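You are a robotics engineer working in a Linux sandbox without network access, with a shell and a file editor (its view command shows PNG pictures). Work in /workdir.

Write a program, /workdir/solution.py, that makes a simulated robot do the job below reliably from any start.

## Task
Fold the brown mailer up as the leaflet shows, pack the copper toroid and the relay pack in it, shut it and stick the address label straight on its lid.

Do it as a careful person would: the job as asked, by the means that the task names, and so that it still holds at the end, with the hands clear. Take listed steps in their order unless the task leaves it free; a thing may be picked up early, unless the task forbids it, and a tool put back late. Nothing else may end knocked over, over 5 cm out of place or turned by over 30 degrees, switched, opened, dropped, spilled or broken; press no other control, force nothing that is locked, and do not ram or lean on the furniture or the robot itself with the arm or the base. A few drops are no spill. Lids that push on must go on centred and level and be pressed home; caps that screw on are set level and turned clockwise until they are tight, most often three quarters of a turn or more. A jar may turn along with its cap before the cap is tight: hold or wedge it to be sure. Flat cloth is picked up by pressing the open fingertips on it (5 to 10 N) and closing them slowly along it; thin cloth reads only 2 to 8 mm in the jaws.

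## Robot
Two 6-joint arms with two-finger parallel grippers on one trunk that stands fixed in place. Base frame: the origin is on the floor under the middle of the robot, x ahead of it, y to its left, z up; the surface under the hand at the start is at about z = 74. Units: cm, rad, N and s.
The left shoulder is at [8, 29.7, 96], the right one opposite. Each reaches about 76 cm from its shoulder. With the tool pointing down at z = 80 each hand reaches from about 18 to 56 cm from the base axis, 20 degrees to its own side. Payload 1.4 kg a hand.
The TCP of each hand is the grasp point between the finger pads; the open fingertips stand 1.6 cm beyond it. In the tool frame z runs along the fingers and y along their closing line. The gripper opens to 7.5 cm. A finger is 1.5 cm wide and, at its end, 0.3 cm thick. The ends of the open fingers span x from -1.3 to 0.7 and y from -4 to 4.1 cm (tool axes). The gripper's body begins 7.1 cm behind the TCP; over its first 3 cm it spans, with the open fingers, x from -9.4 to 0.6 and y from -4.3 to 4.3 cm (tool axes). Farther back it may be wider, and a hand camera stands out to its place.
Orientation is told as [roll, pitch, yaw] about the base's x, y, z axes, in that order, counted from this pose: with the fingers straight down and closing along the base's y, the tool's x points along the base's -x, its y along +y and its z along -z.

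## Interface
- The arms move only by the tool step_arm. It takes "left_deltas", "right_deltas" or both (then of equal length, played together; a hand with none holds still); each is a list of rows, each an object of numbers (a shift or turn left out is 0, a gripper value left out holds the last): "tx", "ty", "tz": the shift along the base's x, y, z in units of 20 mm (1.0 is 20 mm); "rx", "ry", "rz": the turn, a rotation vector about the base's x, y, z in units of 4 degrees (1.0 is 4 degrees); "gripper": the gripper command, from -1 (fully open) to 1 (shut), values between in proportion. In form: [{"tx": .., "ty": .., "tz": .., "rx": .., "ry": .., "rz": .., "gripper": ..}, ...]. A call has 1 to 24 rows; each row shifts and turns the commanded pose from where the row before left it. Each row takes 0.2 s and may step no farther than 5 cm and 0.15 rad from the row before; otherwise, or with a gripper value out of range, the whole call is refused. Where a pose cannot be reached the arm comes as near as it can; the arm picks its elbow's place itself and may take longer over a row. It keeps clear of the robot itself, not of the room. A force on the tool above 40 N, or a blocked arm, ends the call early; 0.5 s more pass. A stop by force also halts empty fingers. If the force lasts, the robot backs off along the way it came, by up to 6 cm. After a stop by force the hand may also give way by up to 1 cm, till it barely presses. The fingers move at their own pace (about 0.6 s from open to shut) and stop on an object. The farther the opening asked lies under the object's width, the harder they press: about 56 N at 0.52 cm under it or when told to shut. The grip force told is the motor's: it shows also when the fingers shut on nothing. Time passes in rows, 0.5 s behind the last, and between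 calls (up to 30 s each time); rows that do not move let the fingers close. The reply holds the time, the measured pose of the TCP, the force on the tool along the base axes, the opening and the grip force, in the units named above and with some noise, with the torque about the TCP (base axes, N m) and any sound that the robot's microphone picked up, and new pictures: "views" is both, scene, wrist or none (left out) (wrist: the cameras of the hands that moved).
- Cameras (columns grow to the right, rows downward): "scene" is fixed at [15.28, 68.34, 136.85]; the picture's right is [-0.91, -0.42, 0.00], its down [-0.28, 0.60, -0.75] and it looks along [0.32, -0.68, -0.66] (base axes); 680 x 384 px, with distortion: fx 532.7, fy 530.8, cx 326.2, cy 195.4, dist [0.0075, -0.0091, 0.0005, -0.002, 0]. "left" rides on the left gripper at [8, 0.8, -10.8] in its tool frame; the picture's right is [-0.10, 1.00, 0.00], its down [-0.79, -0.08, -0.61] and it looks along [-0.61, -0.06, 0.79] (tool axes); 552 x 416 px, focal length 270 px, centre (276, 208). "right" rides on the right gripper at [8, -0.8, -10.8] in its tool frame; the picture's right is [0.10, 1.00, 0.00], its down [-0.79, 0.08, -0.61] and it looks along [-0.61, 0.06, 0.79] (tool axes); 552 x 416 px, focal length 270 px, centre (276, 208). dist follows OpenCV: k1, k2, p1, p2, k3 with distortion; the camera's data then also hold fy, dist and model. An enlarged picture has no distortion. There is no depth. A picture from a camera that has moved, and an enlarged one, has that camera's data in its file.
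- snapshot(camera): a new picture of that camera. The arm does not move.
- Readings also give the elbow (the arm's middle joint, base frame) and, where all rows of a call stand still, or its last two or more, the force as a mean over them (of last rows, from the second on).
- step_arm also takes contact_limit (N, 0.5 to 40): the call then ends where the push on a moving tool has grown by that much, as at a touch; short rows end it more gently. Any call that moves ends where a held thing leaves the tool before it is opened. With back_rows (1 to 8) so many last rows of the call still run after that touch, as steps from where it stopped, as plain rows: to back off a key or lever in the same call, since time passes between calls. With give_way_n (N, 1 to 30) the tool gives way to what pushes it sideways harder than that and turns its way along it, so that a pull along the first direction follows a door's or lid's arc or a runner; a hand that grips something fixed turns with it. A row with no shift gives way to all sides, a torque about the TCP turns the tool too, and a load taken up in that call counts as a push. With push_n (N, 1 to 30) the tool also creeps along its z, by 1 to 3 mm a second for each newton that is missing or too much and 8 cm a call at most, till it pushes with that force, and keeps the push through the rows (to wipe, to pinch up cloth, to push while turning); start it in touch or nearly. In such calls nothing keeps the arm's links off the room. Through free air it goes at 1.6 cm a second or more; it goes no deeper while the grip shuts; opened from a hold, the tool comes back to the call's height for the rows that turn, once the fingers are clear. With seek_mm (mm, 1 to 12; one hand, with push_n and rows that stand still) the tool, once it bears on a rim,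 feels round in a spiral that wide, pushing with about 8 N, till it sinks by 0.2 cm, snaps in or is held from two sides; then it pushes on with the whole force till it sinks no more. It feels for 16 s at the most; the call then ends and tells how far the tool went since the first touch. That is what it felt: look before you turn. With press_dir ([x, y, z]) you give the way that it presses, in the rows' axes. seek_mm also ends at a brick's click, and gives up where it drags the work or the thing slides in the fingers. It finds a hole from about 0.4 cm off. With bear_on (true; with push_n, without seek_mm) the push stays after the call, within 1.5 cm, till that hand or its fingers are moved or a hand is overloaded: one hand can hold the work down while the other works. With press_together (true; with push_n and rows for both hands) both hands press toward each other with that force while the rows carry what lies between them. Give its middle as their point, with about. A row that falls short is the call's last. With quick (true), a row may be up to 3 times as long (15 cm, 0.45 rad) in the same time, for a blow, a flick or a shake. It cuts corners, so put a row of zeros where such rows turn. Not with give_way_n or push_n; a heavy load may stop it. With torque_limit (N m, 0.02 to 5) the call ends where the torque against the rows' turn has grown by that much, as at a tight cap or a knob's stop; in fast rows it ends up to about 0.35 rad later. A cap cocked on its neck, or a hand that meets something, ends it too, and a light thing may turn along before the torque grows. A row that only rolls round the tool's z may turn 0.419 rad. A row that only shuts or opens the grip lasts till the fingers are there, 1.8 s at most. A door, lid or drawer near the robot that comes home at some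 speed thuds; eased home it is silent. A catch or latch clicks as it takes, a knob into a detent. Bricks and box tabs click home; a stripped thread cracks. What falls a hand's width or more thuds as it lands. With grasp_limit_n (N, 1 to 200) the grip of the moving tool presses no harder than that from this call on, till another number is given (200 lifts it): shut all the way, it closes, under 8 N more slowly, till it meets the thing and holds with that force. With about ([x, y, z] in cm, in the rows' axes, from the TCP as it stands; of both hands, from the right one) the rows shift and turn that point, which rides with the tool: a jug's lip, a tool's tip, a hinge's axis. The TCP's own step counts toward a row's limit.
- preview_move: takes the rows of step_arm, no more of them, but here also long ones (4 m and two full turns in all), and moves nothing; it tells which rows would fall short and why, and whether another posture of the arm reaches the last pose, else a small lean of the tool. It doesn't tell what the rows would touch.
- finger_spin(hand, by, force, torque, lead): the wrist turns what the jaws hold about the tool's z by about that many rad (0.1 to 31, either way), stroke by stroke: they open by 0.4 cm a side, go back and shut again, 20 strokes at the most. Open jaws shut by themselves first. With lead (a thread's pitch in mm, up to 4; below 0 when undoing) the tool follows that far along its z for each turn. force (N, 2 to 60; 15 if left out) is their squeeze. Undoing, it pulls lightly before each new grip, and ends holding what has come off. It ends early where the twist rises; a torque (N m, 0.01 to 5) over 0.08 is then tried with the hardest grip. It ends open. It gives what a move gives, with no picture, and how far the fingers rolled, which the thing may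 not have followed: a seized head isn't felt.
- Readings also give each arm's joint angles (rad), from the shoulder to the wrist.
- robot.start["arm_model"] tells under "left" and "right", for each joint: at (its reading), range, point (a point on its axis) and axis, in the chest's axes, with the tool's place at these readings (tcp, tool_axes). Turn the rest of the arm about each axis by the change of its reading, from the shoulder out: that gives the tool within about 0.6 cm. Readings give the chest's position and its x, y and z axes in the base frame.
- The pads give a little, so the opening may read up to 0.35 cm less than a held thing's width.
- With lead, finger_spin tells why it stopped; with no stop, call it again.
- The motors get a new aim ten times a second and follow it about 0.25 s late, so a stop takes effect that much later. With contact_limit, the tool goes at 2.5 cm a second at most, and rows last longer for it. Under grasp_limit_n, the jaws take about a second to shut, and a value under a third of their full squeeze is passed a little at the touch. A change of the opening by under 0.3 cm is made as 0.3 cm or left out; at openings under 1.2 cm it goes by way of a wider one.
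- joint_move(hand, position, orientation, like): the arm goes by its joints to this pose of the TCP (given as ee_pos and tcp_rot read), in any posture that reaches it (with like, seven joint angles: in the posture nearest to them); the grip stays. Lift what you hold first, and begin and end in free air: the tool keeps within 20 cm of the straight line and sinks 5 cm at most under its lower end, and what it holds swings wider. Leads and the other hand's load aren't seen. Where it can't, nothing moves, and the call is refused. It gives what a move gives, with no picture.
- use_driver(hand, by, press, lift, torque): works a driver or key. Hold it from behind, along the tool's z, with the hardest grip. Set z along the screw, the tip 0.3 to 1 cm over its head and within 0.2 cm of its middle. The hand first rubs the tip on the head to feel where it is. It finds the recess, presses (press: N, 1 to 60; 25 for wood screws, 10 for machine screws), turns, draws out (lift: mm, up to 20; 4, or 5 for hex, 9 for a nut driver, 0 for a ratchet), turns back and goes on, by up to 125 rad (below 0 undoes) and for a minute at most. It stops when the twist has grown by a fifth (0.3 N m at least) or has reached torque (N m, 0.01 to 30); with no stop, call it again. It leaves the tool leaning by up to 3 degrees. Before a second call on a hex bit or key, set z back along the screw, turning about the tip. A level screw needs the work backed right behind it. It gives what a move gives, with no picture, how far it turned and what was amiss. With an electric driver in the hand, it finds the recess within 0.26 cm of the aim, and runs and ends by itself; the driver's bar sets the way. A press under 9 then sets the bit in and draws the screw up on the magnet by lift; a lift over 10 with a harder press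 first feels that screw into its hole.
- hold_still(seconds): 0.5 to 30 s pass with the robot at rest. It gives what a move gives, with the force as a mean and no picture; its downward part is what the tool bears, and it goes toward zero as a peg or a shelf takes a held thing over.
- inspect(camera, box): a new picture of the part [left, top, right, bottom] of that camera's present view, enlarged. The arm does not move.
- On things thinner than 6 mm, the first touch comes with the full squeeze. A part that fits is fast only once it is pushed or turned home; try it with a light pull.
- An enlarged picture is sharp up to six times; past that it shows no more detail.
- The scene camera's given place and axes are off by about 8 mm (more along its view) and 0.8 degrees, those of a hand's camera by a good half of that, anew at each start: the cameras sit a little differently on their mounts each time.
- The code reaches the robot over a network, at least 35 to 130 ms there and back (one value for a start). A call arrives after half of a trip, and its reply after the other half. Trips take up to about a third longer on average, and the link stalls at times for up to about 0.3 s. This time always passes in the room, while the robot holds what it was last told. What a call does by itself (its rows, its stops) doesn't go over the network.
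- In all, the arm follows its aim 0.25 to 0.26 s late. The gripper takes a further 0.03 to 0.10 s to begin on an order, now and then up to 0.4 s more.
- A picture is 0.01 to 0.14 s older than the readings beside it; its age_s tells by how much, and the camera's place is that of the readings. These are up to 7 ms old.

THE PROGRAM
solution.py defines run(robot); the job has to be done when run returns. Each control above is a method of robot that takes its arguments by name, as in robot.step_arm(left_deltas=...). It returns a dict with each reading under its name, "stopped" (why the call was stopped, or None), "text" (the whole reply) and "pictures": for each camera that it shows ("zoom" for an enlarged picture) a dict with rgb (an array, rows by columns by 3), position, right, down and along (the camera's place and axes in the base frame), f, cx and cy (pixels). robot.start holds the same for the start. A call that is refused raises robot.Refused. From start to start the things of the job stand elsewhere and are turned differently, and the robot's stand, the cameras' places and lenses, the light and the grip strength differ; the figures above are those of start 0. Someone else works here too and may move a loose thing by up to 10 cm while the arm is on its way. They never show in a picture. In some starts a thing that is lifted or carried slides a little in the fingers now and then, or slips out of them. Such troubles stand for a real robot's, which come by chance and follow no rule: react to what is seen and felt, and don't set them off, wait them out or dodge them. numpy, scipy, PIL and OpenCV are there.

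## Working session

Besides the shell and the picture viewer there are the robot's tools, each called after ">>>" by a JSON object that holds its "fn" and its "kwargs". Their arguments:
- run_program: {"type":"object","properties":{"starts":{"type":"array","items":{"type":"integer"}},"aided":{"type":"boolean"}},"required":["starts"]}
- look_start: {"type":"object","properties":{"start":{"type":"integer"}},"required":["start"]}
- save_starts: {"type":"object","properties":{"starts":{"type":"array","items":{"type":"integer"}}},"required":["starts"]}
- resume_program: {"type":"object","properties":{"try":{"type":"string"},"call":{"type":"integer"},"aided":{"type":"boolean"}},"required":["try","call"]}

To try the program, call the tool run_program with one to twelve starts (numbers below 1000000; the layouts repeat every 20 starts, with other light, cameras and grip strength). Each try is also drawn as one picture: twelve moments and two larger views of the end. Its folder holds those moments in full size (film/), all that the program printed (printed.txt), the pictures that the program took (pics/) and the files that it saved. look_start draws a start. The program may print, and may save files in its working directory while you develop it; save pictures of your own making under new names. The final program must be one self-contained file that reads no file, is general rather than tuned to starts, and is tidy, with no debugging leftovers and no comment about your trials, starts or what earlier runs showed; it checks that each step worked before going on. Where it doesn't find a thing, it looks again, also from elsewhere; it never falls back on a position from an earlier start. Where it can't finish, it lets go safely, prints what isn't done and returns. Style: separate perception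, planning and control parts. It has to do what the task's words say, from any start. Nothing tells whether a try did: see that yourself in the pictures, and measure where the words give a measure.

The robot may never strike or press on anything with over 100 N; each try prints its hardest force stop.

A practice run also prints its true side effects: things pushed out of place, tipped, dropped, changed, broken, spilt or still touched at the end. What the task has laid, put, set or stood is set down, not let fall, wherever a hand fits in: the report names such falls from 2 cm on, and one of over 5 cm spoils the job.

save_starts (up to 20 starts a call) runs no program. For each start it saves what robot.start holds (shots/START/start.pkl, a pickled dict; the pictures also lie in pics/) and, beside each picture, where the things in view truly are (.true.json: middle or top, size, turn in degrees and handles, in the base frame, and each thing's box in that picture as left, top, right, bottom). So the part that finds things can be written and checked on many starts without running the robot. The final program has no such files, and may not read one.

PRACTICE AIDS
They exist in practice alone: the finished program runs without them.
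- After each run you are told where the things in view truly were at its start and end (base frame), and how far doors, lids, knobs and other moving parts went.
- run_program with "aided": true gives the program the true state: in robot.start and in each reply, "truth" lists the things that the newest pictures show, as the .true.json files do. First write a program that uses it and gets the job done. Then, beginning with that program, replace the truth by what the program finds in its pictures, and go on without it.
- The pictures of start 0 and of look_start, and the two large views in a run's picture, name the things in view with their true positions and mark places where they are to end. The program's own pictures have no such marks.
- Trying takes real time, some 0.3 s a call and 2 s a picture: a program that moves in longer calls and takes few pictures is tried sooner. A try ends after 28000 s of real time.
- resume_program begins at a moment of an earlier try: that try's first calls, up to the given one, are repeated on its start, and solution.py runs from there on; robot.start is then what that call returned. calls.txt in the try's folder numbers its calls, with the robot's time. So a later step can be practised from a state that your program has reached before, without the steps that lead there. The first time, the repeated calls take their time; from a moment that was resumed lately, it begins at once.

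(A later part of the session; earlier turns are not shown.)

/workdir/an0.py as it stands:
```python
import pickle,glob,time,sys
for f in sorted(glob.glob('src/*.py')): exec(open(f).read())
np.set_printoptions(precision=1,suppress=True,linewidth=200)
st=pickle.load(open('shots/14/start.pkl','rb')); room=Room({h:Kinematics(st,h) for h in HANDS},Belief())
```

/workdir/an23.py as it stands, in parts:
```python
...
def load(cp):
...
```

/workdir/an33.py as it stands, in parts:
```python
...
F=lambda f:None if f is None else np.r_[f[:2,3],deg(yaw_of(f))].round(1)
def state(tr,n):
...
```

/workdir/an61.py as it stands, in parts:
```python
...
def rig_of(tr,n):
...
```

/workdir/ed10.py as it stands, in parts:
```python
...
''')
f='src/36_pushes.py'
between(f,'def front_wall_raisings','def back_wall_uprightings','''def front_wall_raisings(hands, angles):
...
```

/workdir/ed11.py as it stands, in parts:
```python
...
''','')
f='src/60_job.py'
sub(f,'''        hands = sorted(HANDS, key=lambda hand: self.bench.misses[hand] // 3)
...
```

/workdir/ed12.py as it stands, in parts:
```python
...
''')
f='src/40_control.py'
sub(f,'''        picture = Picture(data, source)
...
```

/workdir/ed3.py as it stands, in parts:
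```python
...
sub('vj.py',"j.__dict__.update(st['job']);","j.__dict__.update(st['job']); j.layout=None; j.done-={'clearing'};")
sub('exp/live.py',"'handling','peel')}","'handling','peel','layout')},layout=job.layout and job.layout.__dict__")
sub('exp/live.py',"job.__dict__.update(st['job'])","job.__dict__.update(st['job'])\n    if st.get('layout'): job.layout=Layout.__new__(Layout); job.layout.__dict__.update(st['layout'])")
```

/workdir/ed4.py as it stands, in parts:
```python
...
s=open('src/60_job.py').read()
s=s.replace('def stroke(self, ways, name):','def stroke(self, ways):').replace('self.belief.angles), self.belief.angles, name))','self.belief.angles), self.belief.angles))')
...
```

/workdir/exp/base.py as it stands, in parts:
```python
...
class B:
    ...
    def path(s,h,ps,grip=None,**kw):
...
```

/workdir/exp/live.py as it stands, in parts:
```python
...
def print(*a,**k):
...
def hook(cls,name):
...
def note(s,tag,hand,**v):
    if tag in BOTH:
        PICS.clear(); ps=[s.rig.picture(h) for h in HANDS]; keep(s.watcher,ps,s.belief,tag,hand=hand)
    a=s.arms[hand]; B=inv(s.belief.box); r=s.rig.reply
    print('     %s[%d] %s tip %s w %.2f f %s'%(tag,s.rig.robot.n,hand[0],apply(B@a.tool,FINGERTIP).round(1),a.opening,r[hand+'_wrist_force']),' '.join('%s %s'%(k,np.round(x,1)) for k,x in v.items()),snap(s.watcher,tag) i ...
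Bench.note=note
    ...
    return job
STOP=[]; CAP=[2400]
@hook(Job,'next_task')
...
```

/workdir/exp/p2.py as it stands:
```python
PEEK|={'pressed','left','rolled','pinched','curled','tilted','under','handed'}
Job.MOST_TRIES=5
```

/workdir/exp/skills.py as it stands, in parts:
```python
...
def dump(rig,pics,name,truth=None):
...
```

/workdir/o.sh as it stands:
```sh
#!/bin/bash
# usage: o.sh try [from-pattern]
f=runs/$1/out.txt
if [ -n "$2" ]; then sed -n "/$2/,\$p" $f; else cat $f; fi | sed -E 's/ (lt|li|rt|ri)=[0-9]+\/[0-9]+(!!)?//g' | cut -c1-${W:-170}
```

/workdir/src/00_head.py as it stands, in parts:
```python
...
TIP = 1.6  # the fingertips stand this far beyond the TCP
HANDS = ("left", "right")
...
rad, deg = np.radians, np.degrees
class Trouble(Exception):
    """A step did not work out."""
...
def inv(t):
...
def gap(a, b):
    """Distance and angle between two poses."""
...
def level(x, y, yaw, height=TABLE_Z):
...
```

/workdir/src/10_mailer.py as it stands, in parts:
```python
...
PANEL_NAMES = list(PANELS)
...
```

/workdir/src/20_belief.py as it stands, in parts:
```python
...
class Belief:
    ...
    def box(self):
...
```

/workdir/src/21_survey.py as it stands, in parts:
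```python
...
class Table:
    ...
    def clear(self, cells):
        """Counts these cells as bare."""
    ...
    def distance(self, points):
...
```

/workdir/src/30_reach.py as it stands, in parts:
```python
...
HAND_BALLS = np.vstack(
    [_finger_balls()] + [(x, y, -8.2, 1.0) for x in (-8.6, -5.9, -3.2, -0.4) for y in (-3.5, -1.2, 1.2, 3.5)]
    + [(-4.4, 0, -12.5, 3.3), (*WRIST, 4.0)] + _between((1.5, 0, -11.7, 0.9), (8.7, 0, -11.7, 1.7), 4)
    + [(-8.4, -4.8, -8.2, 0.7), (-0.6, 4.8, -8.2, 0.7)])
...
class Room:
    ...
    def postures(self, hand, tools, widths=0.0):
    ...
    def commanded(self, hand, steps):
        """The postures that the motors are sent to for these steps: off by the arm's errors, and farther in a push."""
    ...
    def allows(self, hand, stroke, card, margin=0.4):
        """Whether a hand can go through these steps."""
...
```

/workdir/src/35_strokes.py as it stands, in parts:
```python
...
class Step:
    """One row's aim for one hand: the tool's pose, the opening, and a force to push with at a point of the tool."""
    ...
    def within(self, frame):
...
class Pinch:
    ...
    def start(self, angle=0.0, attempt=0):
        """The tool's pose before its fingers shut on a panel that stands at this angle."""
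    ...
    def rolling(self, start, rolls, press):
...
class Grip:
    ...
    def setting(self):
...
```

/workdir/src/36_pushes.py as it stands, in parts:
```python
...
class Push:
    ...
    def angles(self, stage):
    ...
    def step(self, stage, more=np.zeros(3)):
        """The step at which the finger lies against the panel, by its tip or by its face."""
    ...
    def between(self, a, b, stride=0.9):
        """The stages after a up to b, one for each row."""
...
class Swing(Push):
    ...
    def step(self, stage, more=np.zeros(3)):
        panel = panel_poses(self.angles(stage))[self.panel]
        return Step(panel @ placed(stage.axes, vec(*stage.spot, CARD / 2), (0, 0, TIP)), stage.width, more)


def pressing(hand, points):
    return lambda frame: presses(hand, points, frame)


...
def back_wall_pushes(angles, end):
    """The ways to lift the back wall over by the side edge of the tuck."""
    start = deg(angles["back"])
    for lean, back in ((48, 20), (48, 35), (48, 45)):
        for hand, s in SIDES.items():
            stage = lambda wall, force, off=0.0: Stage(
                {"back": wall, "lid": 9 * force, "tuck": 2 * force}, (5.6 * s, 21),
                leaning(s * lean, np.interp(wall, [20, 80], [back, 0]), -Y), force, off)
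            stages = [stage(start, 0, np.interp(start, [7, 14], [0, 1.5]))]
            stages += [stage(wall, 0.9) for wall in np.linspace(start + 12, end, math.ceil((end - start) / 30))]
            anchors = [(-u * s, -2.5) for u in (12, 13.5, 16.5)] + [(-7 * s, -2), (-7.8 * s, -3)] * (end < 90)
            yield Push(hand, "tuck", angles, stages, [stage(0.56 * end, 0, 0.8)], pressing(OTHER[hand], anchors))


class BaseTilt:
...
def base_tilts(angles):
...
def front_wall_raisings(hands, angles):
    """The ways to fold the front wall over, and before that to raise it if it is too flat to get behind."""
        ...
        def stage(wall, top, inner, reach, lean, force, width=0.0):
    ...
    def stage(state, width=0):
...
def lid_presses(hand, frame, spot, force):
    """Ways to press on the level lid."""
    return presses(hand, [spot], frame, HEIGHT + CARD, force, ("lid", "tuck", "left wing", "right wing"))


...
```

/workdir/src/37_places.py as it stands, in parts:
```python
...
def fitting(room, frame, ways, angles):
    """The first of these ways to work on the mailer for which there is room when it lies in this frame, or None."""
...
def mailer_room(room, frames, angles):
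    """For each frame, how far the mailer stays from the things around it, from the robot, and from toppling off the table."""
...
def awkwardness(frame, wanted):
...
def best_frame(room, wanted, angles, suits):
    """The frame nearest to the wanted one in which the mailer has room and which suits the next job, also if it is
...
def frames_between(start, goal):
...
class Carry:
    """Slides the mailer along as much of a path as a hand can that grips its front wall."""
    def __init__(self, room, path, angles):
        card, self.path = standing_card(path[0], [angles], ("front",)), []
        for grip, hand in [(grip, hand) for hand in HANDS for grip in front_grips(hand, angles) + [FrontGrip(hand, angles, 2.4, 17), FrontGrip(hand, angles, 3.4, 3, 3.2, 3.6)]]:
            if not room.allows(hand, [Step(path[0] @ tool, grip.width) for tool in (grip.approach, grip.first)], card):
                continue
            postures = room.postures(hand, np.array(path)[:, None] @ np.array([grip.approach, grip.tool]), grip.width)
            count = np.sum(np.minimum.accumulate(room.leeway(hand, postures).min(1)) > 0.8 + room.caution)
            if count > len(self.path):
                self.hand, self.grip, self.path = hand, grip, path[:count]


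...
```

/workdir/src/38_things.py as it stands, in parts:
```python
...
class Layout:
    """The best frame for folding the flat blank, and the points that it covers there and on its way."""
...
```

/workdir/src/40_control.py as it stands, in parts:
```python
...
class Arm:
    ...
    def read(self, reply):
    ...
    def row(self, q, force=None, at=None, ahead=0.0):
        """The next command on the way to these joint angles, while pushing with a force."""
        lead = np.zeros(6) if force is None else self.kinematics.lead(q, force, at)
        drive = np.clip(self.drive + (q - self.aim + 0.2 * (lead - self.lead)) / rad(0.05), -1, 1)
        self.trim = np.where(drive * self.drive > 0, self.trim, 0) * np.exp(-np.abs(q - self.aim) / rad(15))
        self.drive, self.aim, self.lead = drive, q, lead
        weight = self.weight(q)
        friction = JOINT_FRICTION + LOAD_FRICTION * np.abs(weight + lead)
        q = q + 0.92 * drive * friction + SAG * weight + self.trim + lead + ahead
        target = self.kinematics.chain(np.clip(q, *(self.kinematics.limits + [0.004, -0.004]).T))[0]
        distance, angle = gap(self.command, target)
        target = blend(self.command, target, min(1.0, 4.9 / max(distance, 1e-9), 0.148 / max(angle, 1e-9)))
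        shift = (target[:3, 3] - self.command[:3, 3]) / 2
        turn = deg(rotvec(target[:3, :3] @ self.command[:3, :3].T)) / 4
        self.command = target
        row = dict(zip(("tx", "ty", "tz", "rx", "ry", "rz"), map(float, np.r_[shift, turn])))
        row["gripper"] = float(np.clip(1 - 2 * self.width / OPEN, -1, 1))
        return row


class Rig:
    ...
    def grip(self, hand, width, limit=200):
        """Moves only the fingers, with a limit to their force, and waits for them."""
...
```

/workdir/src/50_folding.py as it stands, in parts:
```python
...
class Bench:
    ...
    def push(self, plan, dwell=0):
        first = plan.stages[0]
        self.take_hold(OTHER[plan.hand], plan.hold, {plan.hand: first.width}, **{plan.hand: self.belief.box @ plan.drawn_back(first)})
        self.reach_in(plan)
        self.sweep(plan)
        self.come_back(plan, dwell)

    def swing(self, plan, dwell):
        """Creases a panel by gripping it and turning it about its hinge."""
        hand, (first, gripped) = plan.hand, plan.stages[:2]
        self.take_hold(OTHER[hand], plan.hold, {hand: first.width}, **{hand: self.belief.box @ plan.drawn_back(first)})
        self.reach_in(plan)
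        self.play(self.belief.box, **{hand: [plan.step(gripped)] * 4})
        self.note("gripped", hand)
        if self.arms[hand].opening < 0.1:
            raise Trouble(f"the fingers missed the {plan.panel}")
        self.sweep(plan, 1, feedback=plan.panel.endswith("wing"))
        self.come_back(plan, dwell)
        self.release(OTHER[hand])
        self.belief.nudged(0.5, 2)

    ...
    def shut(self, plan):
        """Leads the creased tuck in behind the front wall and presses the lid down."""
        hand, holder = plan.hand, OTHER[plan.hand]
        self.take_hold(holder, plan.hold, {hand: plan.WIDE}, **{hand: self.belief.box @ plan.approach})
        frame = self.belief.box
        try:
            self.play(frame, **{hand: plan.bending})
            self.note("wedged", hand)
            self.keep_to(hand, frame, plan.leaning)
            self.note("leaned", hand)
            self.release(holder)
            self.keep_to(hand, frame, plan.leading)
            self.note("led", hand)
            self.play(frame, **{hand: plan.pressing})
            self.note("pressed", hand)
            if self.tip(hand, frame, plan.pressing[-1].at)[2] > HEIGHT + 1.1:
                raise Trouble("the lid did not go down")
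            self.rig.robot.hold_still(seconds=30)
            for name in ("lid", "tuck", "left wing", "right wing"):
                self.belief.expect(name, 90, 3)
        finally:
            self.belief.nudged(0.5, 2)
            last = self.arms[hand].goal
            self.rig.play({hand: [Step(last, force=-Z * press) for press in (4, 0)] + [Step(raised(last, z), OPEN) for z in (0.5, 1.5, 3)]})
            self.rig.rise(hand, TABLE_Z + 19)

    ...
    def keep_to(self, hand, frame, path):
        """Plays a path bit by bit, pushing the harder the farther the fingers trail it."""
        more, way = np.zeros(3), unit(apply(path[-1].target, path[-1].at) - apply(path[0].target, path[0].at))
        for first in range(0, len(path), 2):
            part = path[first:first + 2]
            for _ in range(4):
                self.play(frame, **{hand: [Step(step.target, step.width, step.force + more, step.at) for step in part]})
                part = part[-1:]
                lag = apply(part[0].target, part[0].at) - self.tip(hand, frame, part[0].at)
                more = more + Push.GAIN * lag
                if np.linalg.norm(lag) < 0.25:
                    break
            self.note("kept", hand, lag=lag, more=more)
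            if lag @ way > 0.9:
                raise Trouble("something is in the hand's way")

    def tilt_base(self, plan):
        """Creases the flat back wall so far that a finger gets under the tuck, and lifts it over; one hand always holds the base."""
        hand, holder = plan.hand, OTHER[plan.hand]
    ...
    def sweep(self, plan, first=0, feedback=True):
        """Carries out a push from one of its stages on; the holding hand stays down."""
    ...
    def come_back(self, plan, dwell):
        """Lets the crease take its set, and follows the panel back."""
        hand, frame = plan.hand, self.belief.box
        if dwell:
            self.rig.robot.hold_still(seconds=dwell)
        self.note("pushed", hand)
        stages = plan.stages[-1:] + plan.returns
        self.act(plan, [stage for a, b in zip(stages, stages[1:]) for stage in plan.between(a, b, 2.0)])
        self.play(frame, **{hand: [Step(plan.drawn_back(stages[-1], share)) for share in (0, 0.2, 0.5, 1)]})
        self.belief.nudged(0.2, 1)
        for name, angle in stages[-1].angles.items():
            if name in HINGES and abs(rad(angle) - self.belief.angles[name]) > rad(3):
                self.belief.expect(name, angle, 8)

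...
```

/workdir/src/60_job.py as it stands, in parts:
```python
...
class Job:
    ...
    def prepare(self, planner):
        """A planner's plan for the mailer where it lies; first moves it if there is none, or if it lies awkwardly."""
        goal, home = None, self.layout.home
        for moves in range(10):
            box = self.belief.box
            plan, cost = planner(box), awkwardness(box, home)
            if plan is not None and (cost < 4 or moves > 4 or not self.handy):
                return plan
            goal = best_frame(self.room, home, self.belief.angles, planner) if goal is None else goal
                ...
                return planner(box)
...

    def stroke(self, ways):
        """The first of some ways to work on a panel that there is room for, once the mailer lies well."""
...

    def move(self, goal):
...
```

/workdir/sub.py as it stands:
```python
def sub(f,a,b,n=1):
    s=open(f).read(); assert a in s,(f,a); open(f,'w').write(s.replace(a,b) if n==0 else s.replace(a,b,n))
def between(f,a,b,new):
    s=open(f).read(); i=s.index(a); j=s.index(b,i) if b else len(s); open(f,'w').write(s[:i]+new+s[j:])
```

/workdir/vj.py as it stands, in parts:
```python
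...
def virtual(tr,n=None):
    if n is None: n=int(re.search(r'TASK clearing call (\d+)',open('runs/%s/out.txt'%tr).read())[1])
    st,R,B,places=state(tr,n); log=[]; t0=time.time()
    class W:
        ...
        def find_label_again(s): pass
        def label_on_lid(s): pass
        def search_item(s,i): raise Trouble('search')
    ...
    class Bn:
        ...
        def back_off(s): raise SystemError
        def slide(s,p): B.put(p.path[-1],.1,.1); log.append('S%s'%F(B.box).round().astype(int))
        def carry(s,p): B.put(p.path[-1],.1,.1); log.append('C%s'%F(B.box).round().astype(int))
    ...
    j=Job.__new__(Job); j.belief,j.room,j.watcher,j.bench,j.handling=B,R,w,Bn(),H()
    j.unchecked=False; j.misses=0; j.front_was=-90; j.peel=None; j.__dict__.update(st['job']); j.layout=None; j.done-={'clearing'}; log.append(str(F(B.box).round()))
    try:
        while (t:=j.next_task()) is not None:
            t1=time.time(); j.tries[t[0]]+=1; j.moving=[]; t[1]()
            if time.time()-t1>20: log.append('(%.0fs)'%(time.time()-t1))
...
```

```bash
cd /workdir; ls runs/135_start124 | grep -v "^[sk][0-9]\|^cp"; grep -n "^\s*14[5-8]\b\|^\s*20[3-4]\b" runs/135_start124/calls.txt | cut -c1-600; grep -E "^(14[1-9]|20[2-5]|9[5-9]) " runs/135_start124/log.txt; grep -h "out of reach" runs/13[0-5]*/out.txt | sed 's/.*\] //' | cut -c1-120 | sed 's/row [0-9]*//g' | sort | uniq -c | sort -rn
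```

```text
calls.txt
film
film.png
log.txt
out.txt
pics
printed.txt
solution.py
145:145 235.8 s step_arm
146:146 237.8 s step_arm
147:147 239.2 s step_arm
148:148 239.2 s inspect
203:203 368.9 s snapshot
204:204 372.3 s step_arm
95 153.5 l2 [28.9, 8.25, 76.7] w7.50 f[1.4, 0.0, 1.6] | [35.5, -30.46, 93.67] w0.00 f[-6.2, 1.3, -2.3]
96 155.5 l7 [28.88, 8.17, 76.04] w7.50 f[-1.3, 1.0, 13.6] | [35.51, -30.49, 93.68] w0.00 f[-6.3, 0.8, -2.6]
97 157.3 l6 [28.84, 8.13, 75.95] w7.11 f[-0.6, 1.2, 19.5] | [35.52, -30.5, 93.69] w0.00 f[-5.2, 1.7, -2.6]
98 158.9 l5 [28.68, 8.35, 76.04] w6.65 f[-2.1, 0.4, 16.8] | [35.54, -30.5, 93.7] w0.00 f[-5.4, 1.2, -2.7]
141 231.4 l3 [30.68, 8.81, 77.94] w7.50 f[-4.1, 6.0, 1.4] | [35.61, -30.34, 93.77] w0.00 f[-7.4, 0.3, -3.0]
142 232.4 l2 [30.83, 8.59, 77.95] w7.50 f[-3.0, 5.0, 2.1] | [35.62, -30.35, 93.78] w0.00 f[-6.9, 0.3, -2.0]
143 233.4 l2 [30.81, 8.57, 77.85] w7.50 f[0.8, 0.2, 2.7] | [35.63, -30.35, 93.79] w0.00 f[-6.5, 0.6, -2.7]
144 234.4 l2 [30.78, 8.75, 77.84] w7.50 f[0.6, 1.0, 1.3] | [35.64, -30.36, 93.8] w0.00 f[-7.5, 0.2, -1.9]
145 235.8 l4 [30.93, 8.6, 76.8] w7.50 f[0.5, 0.1, 3.2] | [35.64, -30.38, 93.8] w0.00 f[-6.4, 0.4, -1.7]
146 237.8 l7 [30.58, 8.55, 76.02] w7.50 f[-0.1, 2.7, 16.5] | [35.66, -30.39, 93.81] w0.00 f[-6.1, -0.3, -3.0]
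147 239.2 l6 [30.72, 8.4, 75.97] w6.61 f[0.0, 0.5, 18.0] | [35.67, -30.4, 93.82] w0.00 f[-6.7, 0.4, -1.8]
149 241.5 l7 [31.68, 8.35, 81.91] w7.50 f[-0.6, -0.3, -3.8] | [35.69, -30.41, 93.83] w0.00 f[-5.2, 0.1, -2.2]
202 368.8 l2 [23.15, 11.93, 82.85] w4.98 f[0.0, 2.5, -3.9] | [35.64, -30.39, 93.7] w0.00 f[-6.3, 1.6, -3.7]
204 372.3 l15 [23.73, 8.85, 78.78] w0.24 f[-3.4, 1.7, 1.9] | [35.69, -30.43, 93.73] w0.00 f[-6.5, 0.7, -3.8]
     21 left hand out of reach, approached as far as the arm can:  (: the arm would meet the robot's body; s
      5 Not done: a place is out of reach
      4 looking: a place is out of reach
      4 label: a place is out of reach
      3 left hand out of reach, approached as far as the arm can:  (: the arm would meet the robot's body;
      2 right hand out of reach, approached as far as the arm can:  (: the arm would meet the robot's body; 
      1 right hand out of reach, approached as far as the arm can:  (: joint 4 at its end (1 is at the sho
```

```bash
cd /workdir; cat > an77.py <<'E'
exec(open('an61.py').read().split("if __name__")[0])
def show(R,h,steps):
    P=R.commanded(h,steps); c,r=P.centres,P.radii
    beam=R.BEAM.distance(c)-r; col=np.linalg.norm((c[:,:len(HAND_BALLS)]-R.kinematics[h].points[0])[...,:2],axis=-1)-r[:len(HAND_BALLS)]-8
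    for i in range(len(steps)):
        k=beam[i].argmin(); print('   beam %.1f ball %d/%d %s r%.1f col %.1f q %s'%(beam[i].min(),k,len(HAND_BALLS),c[i,k],r[k],col[i].min(),deg(P.q[i]).round()))
def at(tr,n,k):
    st,R,B,arms=rig_of(tr,n); K=pickle.load(open(glob.glob('runs/%s/k%03d_*'%(tr,k))[0],'rb')); B.mean=K['mean']; return R,B
import glob
R,B=at('135_start124',185,203); p=fitting(R,B.box,base_tilts(B.angles),B.angles); print(F(B.box),p and p.hand)
g=p.grip; show(R,p.hand,[Step(B.box@g.approach,5),Step(B.box@g.first,5),Step(B.box@g.first,0)]+[s.within(B.box) for s in g.setting()[::2]])
for tr,n,k in (('135_start124',138,140),('135_start131',138,140)):
    R,B=at(tr,n,k); t=fitting(R,B.box,front_wall_raisings(HANDS,B.angles),B.angles); p=t.chosen[1]; print(F(B.box),p.hand,deg(B.angles['front']))
    s0=p.start(B.angles['front']*(B.angles['front']>rad(4)))
    show(R,p.hand,[s.within(B.box) for s in [Step(s0,7.5,-Z*12,p.middle),Step(s0,6,-Z*19,p.middle)]+p.rolling(s0,rad(np.array([2,8,20,30])),21)])
E
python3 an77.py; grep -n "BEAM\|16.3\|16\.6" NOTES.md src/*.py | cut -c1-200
```

```text
[ 29.    4.9 -93.8] None
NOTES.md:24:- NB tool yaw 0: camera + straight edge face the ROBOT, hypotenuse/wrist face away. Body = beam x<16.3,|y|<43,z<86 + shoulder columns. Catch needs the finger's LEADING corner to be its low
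src/10_mailer.py:25:    wing = [(7.7, 10.45), (8.6, 10.6), (9.6, 11.08), (10.64, 11.92), (11.6, 13.0), (12.44, 14.2), (12.44, 16.62),
src/30_reach.py:3:WRIST = vec(-4.4, 0, -16.62)  # where the last two joints' axes meet, in the tool frame
src/30_reach.py:102:    BEAM = Block(pose((0, 0, 81)), (16.6, 43, 5.3))
src/30_reach.py:128:        return np.minimum.reduce([(self.BEAM.distance(centres) - radii).min(-1), (column - radii[own] - 8).min(-1),
src/37_places.py:20:        limits.append(np.where(shape[:, 2] > 1.2, room.BEAM.distance(points), np.inf))
src/37_places.py:89:             ((17.8, 0), (11.6, 0), (6.5, -2.5), (6.5, 2.5), (6, -7.4), (6, 7.4), (5.5, 12.4), (5.5, 16.6), (3.5, 21.3))]Traceback (most recent call last):
  File "/workdir/an77.py", line 11, in <module>
    g=p.grip; show(R,p.hand,[Step(B.box@g.approach,5),Step(B.box@g.first,5),Step(B.box@g.first,0)]+[s.within(B.box) for s in g.setting()[::2]])
      ^^^^^^
AttributeError: 'NoneType' object has no attribute 'grip'
```

```bash
cd /workdir; python3 - <<'E'
from sub import *
sub('an77.py',"p=fitting(R,B.box,base_tilts(B.angles),B.angles); print(F(B.box),p and p.hand)","p=Carry(R,frames_between(B.box,level(30,6,rad(-92))),B.angles); print(F(B.box),p and p.hand)")
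E
cat an25.py | head -8; python3 an77.py
```

```text
exec(open('an0.py').read())
def pics_of(path):
    D=pickle.load(open(path,'rb')); out=[]
    for d in D['pics']:
        p=Picture.__new__(Picture); p.__dict__.update(d); p.smooth=cv2.GaussianBlur(p.rgb.astype(np.float32),(0,0),0.7)+4; p.warmth=1-p.smooth[...,2]/p.smooth[...,0]; p.__dict__.setdefault('sleeves',np.zeros((0,3))); out.append(p)
    B=Belief(); B.mean,B.cov=D['mean'].copy(),D['cov'].copy()
    return out,B,D['truth']
[ 29.    4.9 -93.8] left
   beam 1.4 ball 22/72 [18.62 14.55 87.64] r1.1 col 7.6 q [ 45. -11. 155.   8.  75. -48.]
   beam 0.7 ball 23/72 [18.06  5.04 87.51] r1.1 col 9.1 q [ 48.   5. 155.  -9.  77. -44.]
   beam 1.0 ball 56/72 [18.63 10.66 86.53] r1.0 col 9.1 q [ 48.   5. 155.  -9.  77. -44.]
   beam -0.5 ball 52/72 [17.02 10.16 86.46] r1.0 col 6.6 q [ 47.   7. 155.  -1.  76. -45.]
   beam 0.7 ball 52/72 [18.17  9.88 86.82] r1.0 col 7.6 q [ 44.   9. 151.   4.  73. -46.]
   beam 1.7 ball 70/72 [18.01  7.39 88.18] r0.7 col 8.7 q [ 42.  12. 147.   8.  70. -48.]
[  33.    -0.1 -126.8] left 10.929991461565873
   beam 2.7 ball 23/72 [20.48  5.31 80.84] r1.1 col 17.4 q [ 48.  35. 120.  28.  87. -78.]
   beam 2.5 ball 23/72 [20.21  5.28 80.  ] r1.1 col 17.2 q [ 48.  36. 121.  27.  84. -78.]
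   beam 1.8 ball 23/72 [19.57  5.89 80.04] r1.1 col 16.0 q [ 48.  38. 120.  34.  83. -79.]
   beam 3.5 ball 23/72 [21.22  4.51 80.14] r1.1 col 18.0 q [ 47.  43. 112.  40.  82. -80.]
   beam 6.7 ball 23/72 [24.49  1.89 79.67] r1.1 col 21.8 q [ 46.  52.  95.  52.  82. -83.]
   beam 9.3 ball 23/72 [27.03 -0.03 78.63] r1.1 col 24.7 q [ 46.  62.  78.  62.  82. -85.]
[ 32.3   2.9 -92.6] left -0.029118567311861732
   beam 1.9 ball 23/72 [19.64 -1.26 80.47] r1.1 col 15.4 q [ 55.  35. 120.  24.  89. -41.]
   beam 2.1 ball 23/72 [19.88 -1.06 79.53] r1.1 col 14.9 q [ 55.  37. 120.  23.  88. -41.]
   beam 1.9 ball 23/72 [19.64 -0.58 79.58] r1.1 col 14.3 q [ 55.  38. 119.  27.  82. -42.]
   beam 3.4 ball 23/72 [21.18 -1.   80.03] r1.1 col 16.1 q [ 52.  40. 114.  32.  80. -46.]
   beam 6.8 ball 23/72 [24.53 -1.75 80.31] r1.1 col 20.1 q [ 47.  47. 103.  40.  75. -53.]
   beam 9.6 ball 23/72 [27.35 -2.2  79.9 ] r1.1 col 23.5 q [ 44.  54.  92.  48.  71. -60.]
```

```bash
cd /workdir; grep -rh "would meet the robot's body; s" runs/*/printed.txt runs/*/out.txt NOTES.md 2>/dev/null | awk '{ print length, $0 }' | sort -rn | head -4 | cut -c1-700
```

```text
208    [41] right hand would fall short: row 10, 11, 12, 13, 14, 15, 16, 17, 18, 19, 20 (row 10: the arm would meet the robot's body; short by 0.5 cm and 0.0 rad; no clear posture reaches the last pose from here)
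149    [409] right hand out of reach, approached as far as the arm can: row 8 (row 8: the arm would meet the robot's body; short by 1.3 cm and 0.052 rad)
149    [150] right hand out of reach, approached as far as the arm can: row 1 (row 1: the arm would meet the robot's body; short by 1.4 cm and 0.017 rad)
149    [113] right hand out of reach, approached as far as the arm can: row 5 (row 5: the arm would meet the robot's body; short by 1.2 cm and 0.035 rad)
```

```bash
cd /workdir; W=190 ./o.sh 135_start137 "TASK right wing" | sed -n 1,26p; ls runs/135_start137/s5[5-8]*; python3 mont.py v/a.jpg 3 500 runs/135_start137/s55*_trouble.jpg runs/135_start137/s5[67]*_trouble.jpg runs/135_start137/s589_obs*
```

```text
TASK right wing call 530 t 907 real 1072 cpu 105
  move [ 37.2   7.4 -89.1] -> [ 37.5   3.  -92. ]
  look[534] box [ 37.2   7.4 -89.1] err [-0.7  0.1 -0.1]
  obs[544] box [ 37.4   3.3 -91.1] err [-0.7  0.1 -0.1]
  look[548] box [ 37.4   3.3 -91.1] err [-0.7  0.1 -0.1]
  look[552] box [ 37.8   3.1 -91.6] err [-0.2 -0.1 -2.6] TILT 1 lid=-4/-1 tuck=-6/0!!
     gripped[554] r tip [11.8  5.2 11. ] w 0.20 f [-1.7, -3.3, 4.3]  
     at[555] r tip [ 8.7  1.  11.3] w 0.20 f [-5.7, -8.3, -1.1] angles [89.7 -1.7 75. ] lag [ 0.1 -0.1 -0.4] more [ 0.1 -0.2 -0.4] 
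   [556] right hand out of reach, approached as far as the arm can: row 19 (row 19: joint 4 at its end (1 is at the sho
right wing: a move fell short
     trouble: rg=145 tuck=-9 back=89 ['fold_wing', 'swing', 'sweep', 'act', 'play', 'send']
looking: the mailer was not found again
     trouble: rg=37 lid=-6 back=90 ['<lambda>', '_', 'observe']
  obs[589] box [ 19.4  11.8 -89.7] err [-2.3  5.3 11.3] TILT 48 lid=-22/10!! lg=0/72!! rg=42/80!!
TASK right wing call 589 t 1010 real 1259 cpu 141
  move [ 19.4  11.8 -89.7] -> [ 37.5   3.  -92. ]
right wing: no room to slide the mailer
     trouble: rg=43 lid=-22 ['fold_wing', 'stroke', 'prepare', '<lambda>', '_', 'move', '__init__']
  obs[596] box [ 19.4  11.5 -89.3] err [-2.4  5.  11.7] TILT 44 lid=-18/8!! lg=-2/72!! rg=42/80!!
TASK right wing call 596 t 1018 real 1277 cpu 146
  move [ 19.4  11.5 -89.3] -> [ 37.5   3.  -92. ]
right wing: no room to slide the mailer
     trouble: rg=43 lg=-3 lid=-18 ['fold_wing', 'stroke', 'prepare', '<lambda>', '_', 'move', '__init__']
  obs[603] box [ 19.4  11.3 -89.6] err [-2.4  4.8 10.4] TILT 44 lid=-18/6!! lg=-2/72!! rg=43/80!!
TASK left wing call 603 t 1025 real 1296 cpu 150
  move [ 19.4  11.3 -89.6] -> [ 37.5  18.  -92. ]
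runs/135_start137/s552_look_right.jpg
runs/135_start137/s557_trouble.jpg
runs/135_start137/s579_trouble.jpg
runs/135_start137/s589_obs_left.jpg
runs/135_start137/s589_obs_right.jpg
runs/135_start137/s589_obs_scene.jpg
```

View /workdir/v/a.jpg

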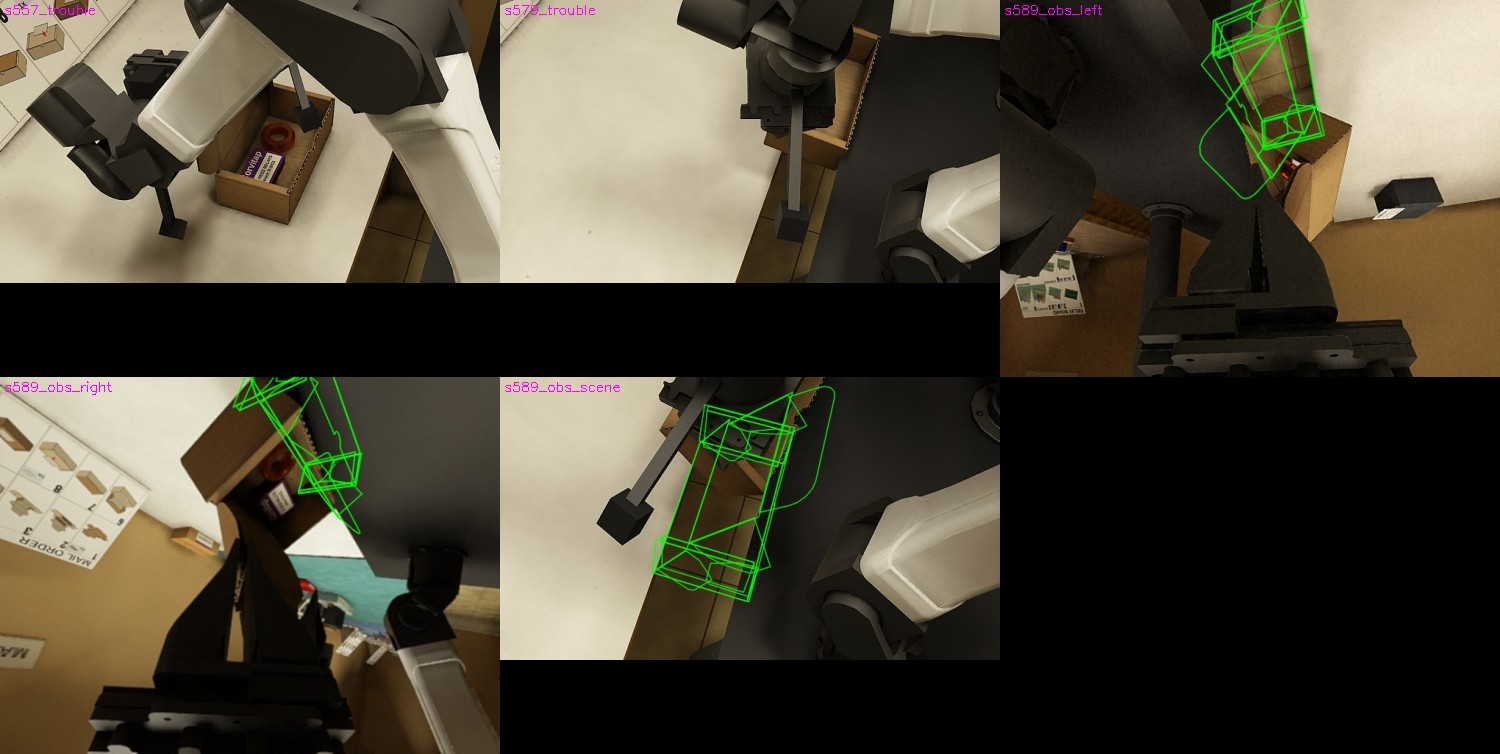

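```bash
cd /workdir; cat > ed13.py <<'E'
from sub import *
f='src/40_control.py'
sub(f,'[0.004, -0.004]','[0.02, -0.02]')
f='src/50_folding.py'
sub(f,'''        self.sweep(plan)
        self.come_back(plan, dwell)
''','''        self.sweep(plan)
        self.come_back(plan, plan.stages[-1], dwell)
''')
sub(f,'''        self.sweep(plan, 1, feedback=plan.panel.endswith("wing"))
        self.come_back(plan, dwell)
''','''        try:
            self.sweep(plan, 1, feedback=plan.panel in WINGS)
        except Trouble:
            self.come_back(plan, plan.nearest_stage(inv(self.belief.box) @ self.arms[hand].tool))
            raise
        self.come_back(plan, plan.stages[-1], dwell)
''')
sub(f,'''lag=lag, more=more)

    def come_back(self, plan, dwell):
        """Lets the crease take its set, and follows the panel back."""''','''lag=lag, more=more)
            if feedback and np.linalg.norm(lag) > 2:
                raise Trouble(f"the finger slipped on the {plan.panel}")

    def come_back(self, plan, stage, dwell=0):
        """Lets the crease take its set, and follows the panel back from a stage."""''')
sub(f,'stages = plan.stages[-1:] + plan.returns','stages = [stage] + plan.returns')
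sub(f,'for name in ("lid", "tuck", "left wing", "right wing"):','for name in ("lid", "tuck", *WINGS):')
f='src/36_pushes.py'
sub(f,'("lid", "tuck", "left wing", "right wing"))','("lid", "tuck", *WINGS))')
sub(f,'math.ceil((end - start) / 30))]','max(2, math.ceil((end - start) / 30)))]')
sub(f,'''(0, 0, TIP)), stage.width, more)
''','''(0, 0, TIP)), stage.width, more)

    def nearest_stage(self, tool):
        course = (stage for a, b in zip(self.stages[1:], self.stages[2:]) for stage in self.between(a, b))
        return min(course, key=lambda stage: gap(self.step(stage).target, tool)[0])
''')
f='src/37_places.py'
sub(f,'''            if not room.allows(hand, [Step(path[0] @ tool, grip.width) for tool in (grip.approach, grip.first)], card):''',
'''            taking = [Step(grip.approach, grip.width), Step(grip.first, grip.width), Step(grip.first, 0, grip.force)]
            if not room.allows(hand, [step.within(path[0]) for step in taking], card):''')
f='src/60_job.py'
between(f,'        goal, home = None, self.layout.home','    def stroke(self','''        goal, home, reached = None, self.layout.home, []
        near = lambda a, b: gap(a, b)[0] < 0.9 and gap(a, b)[1] < rad(3)
        suits = lambda frame: not any(near(frame, other) for other in reached) and planner(frame) is not None
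        for moves in range(10):
            box = self.belief.box
            plan, cost = planner(box), awkwardness(box, home)
            if plan is not None and (cost < 4 or moves > 4 or not self.handy):
                return plan
            if goal is not None and near(box, goal):
                reached.append(goal)
            if goal is None or not suits(goal):
                goal = best_frame(self.room, home, self.belief.angles, suits)
            if plan is not None and (goal is None or cost < awkwardness(goal, home) + 4):
                return planner(box)
            if goal is None:
                break
            self.move(goal)
        raise Trouble("there is no room for the hands")

''')
sub('vj.py','def label_on_lid(s): pass','def label_on_lid(s): return 1')
sub('vj.py','j.peel=None','j.laying=None')
sub('vj.py',"log.append('S%s'%F","log.append('SW'[p.leans is p.WALL_LEANS]+'%s'%F")
sub('exp/live.py',"STOP=[]; CAP","""CMD={h:[] for h in HANDS}
@hook(Arm,'row')
def _(old,s,*a,**k):
    r=old(s,*a,**k); CMD[s.hand].append((s.command,s.width)); return r
@hook(Rig,'send')
def _(old,s,rows,**k):
    try: return old(s,rows,**k)
    finally:
        for h,c in CMD.items():
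            if c:
                P=s.room.postures(h,[x[0] for x in c],[x[1] for x in c]); lee=(s.room.BEAM.distance(P.centres)-P.radii).min(-1)
                if lee.min()<1.5 or 'out of reach' in s.reply['text']:
                    pickle.dump((s.robot.n,h,c[:],lee,[l for l in s.reply['text'].split('\\n') if 'out of reach' in l]),open('beam.pkl','ab'))
            c.clear()
STOP=[]; CAP""")
sub('exp/live.py',"for k,x in v.items())","for k,x in v.items() if k!='label')")
E
python3 ed13.py; sed -n 38,60p src/10_mailer.py
```

```text
            for name, (parent, hinge, axis, outline) in panels.items()}


PANELS = _panels()
PANEL_NAMES = list(PANELS)
HINGES = PANEL_NAMES[1:]


def tilted(angle):
    """The mailer's pose when it is tilted about its back edge."""
    return turn_about(HALF_WIDTH * Y, -angle * X)


def panel_poses(angles):
    """For each panel, the transform from the flat blank to its place at these hinge angles and this tilt."""
    poses = {"base": tilted(angles.get("tilt", 0.0))}
    for name in HINGES:
        parent, point, axis, _ = PANELS[name]
        angle = angles.get(name, 0.0)
        poses[name] = poses[parent] @ turn_about(point, axis * angle) if angle else poses[parent]
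    return poses
```

```bash
cd /workdir; python3 - <<'E'
from sub import *
sub('src/10_mailer.py','HINGES = PANEL_NAMES[1:]\n','HINGES = PANEL_NAMES[1:]\nWINGS = ("left wing", "right wing")\n')
E
cat an0.py | head; python3 build.py exp/live.py exp/p2.py; (timeout 500 python3 vj.py 135_start135:475 135_start135:537 135_start123:563 135_start124:836 135_start154:607 135_start131:605 > v1.txt 2>&1 &) ; timeout 500 python3 vj.py 135_start127:576 135_start120:157; sleep 20; cat v1.txt
```

```text
import pickle,glob,time,sys
for f in sorted(glob.glob('src/*.py')): exec(open(f).read())
np.set_printoptions(precision=1,suppress=True,linewidth=200)
st=pickle.load(open('shots/14/start.pkl','rb')); room=Room({h:Kinematics(st,h) for h in HANDS},Belief())
135_start127 L7 [38.  6. -88.] pack rl pack cl C[38  3 -92] rw lw t shut peelr DONE 6s
135_start120 L0 [32.  12. -127.] (51s) C[28  4 -99] S[27  3 -96] tiltl132/56/57 (56s) S[36  15 -101] l C[36 18 -92] rbe lbe lfe C[36 15 -83] rfe roll C[36 24 -76] C[36 21 -92] roll (34s) pack rl pack cl C[36  3 -92] rw lw t shut peelr DONE 161s
135_start135 L15 [32.  3. -112.] !! clearing: search 0s
135_start135 L15 [34.  1. -85.] !! clearing: search 0s
135_start123 L3 [33.  2. -92.] !! clearing: search 0s
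135_start124 L4 [34.  2. -106.] !! clearing: search 0s
135_start154 L14 [30. -1. -87.] !! clearing: search 0s
135_start131 L11 [32.  5. -107.] !! clearing: search 0s
```

```bash
cd /workdir; python3 - <<'E'
from sub import *
sub('vj.py',"j.layout=None; j.done-={'clearing'};","j.layout=None\n    if fresh: j.done-={'clearing'}\n    else: j.layout=Layout.__new__(Layout); j.layout.__dict__.update(st['layout']); j.tries.clear()\n    R.caution=0;")
sub('vj.py',"    if n is None: n=","    fresh=n is None\n    if n is None: n=")
E
(timeout 550 python3 vj.py 135_start135:475 135_start135:537 135_start123:563 135_start124:836 135_start154:607 135_start131:605 > v1.txt 2>&1 &) ; timeout 550 python3 vj.py 135_start127:591 135_start120:157; sleep 5; cat v1.txt;  W=190 ./o.sh 135_start127 "TASK relay" | head -12; grep -E "edge|item" runs/135_start127/out.txt runs/135_start120/out.txt | cut -c1-220
```

```text
135_start127 L7 [38.  6. -88.] !! relay pack: there is no room for the hands 6s
135_start120 L0 [32.  12. -127.] !! back: there is no room for the hands 8s
TASK relay pack call 576 t 1066 real 1332 cpu 135
  item relay pack True [25.8 45.3  1.5] [26.1, 44.5, 74.8] -179.0
relay pack: no room to move the relay pack
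     trouble:  ['pack', 'transfer', 'reach_item']
  obs[585] box [ 38.4   6.3 -87.7] err [0.4 1.1 1.3]
TASK contents call 585 t 1077 real 1343 cpu 137
  contents [] [(array([-38.63, -10.73,   0.75]), 0), (array([-37.56,  13.74,   0.74]), 0)]
  obs[591] box [ 38.4   6.3 -87.7] err [0.4 1.1 1.3]
TASK relay pack call 591 t 1084 real 1351 cpu 138
relay pack: there is no room for the hands
     trouble:  ['pack', 'prepare']
  obs[598] box [ 38.4   6.3 -87.7] err [0.4 1.1 1.3]
runs/135_start127/out.txt:   edge 17.5 label [  41.5  -36.  -112. ] [('relay pack', array([43.3, 23.9, 19.5])), ('copper toroid', array([32.2, 25.5,  0. ]))]
runs/135_start127/out.txt:  item relay pack True [42.7 25.2 25.5] [42.2, 24.0, 74.8] -156.0
runs/135_start127/out.txt:  item copper toroid True [31.9 26.5  0. ] [31.6, 25.6, 74.8] -70.0
runs/135_start127/out.txt:  item relay pack True [25.8 45.3  1.5] [26.1, 44.5, 74.8] -179.0
runs/135_start127/out.txt:     trouble:  ['pack', 'transfer', 'reach_item']
runs/135_start120/out.txt:   edge 16.5 label [ 40. -22. -56.] [('relay pack', array([ 48.1,  27. , 112.5])), ('copper toroid', array([30. , 29.6,  0. ]))]
runs/135_start120/out.txt:  item relay pack True [ 47.9  26.6 111.4] [48.2, 26.7, 74.8] -68.0
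runs/135_start120/out.txt:  item copper toroid True [30.  29.5  0. ] [30.2, 29.4, 74.8] 84.0
```

```bash
cd /workdir; cat v1.txt; cat > an78.py <<'E'
exec(open('an33.py').read())
tr,n=sys.argv[1],int(sys.argv[2]); st,R,B,places=state(tr,n); A=B.angles; print(F(st['layout']['home']),[(i.name,F(p)) for i,p in places.items()],F(st['label']),R.things['table'].edge)
ways=base_tilts(A)
ys=np.arange(-12,31,3)
for yaw in map(float,sys.argv[3:]):
    print('yaw',yaw,ys)
    for x in np.arange(25,38,1.):
        fr=[level(x,y,rad(yaw)) for y in ys]; sp=mailer_room(R,fr,A)
        print('%4.0f '%x+' '.join(' .' if s<0.7 else ' x' if (p:=fitting(R,f,ways,A)) is None else '%2d'%ways.index(p) for f,s in zip(fr,sp)),flush=True)
E
(timeout 500 python3 an78.py 135_start120 157 -80 -90 > v2.txt &); timeout 500 python3 an78.py 135_start120 157 -100 -115; sleep 3; cat v2.txt
```

```text
135_start135 L15 [32.  3. -112.] C[38  0 -92] shut S[38  0 -76] peelr (37s) DONE 39s
[ 37.5   9.  -92. ] [('relay pack', array([ 38. ,  43.2, 180. ])), ('copper toroid', array([26. , 40.5,  0. ]))] [ 40. -22. -56.] 16.5
yaw -100.0 [-12  -9  -6  -3   0   3   6   9  12  15  18  21  24  27  30]
  25  .  .  .  .  .  x  x  x  x  x  .  .  .  .  .
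  26  .  .  .  .  .  x  x  x  x  x  .  .  .  .  .
  27  .  .  .  .  .  x  x  x  x  x  .  .  .  .  .
  28  .  .  .  .  .  x  x  .  .  x  .  .  .  .  .
  29  .  .  .  .  .  .  .  .  .  .  .  .  .  .  .
  30  .  .  .  .  .  .  .  .  .  .  .  .  .  .  .
  31  .  .  .  .  .  .  .  .  .  .  .  .  .  .  .
  32  .  .  .  .  .  .  .  .  .  .  .  .  .  .  .
  33  .  .  .  .  .  .  .  .  .  .  .  .  .  .  .
  34  .  .  .  .  .  .  .  .  .  .  .  .  .  .  .
  35  .  .  .  .  .  .  .  .  .  .  .  .  .  .  .
  36  .  .  .  .  .  .  .  .  .  .  .  .  .  .  .
  37  .  .  .  .  .  .  .  .  .  .  .  .  .  .  .
yaw -115.0 [-12  -9  -6  -3   0   3   6   9  12  15  18  21  24  27  30]
  25  .  .  .  .  .  .  .  .  .  .  .  .  .  .  .
  26  .  .  .  .  .  .  .  .  .  .  .  .  .  .  .
  27  .  .  .  .  .  .  .  .  .  .  .  .  .  .  .
  28  .  .  .  .  .  .  .  x  x  x  x  .  .  .  .
  29  .  .  .  .  .  .  x  x  x  .  .  .  .  .  .
  30  .  .  .  .  .  .  x  x  .  .  .  .  .  .  .
  31  .  .  .  .  .  .  .  x  .  .  .  .  .  .  .
  32  .  .  .  .  .  .  .  .  .  .  .  .  .  .  .
  33  .  .  .  .  .  .  .  .  .  .  .  .  .  .  .
  34  .  .  .  .  .  .  .  .  .  .  .  .  .  .  .
  35  .  .  .  .  .  .  .  .  .  .  .  .  .  .  .
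  36  .  .  .  .  .  .  .  .  .  .  .  .  .  .  .
  37  .  .  .  .  .  .  .  .  .  .  .  .  .  .  .
[ 37.5   9.  -92. ] [('relay pack', array([ 38. ,  43.2, 180. ])), ('copper toroid', array([26. , 40.5,  0. ]))] [ 40. -22. -56.] 16.5
yaw -80.0 [-12  -9  -6  -3   0   3   6   9  12  15  18  21  24  27  30]
  25  .  .  .  .  x  x  x  x  x  x  .  .  .  .  .
```

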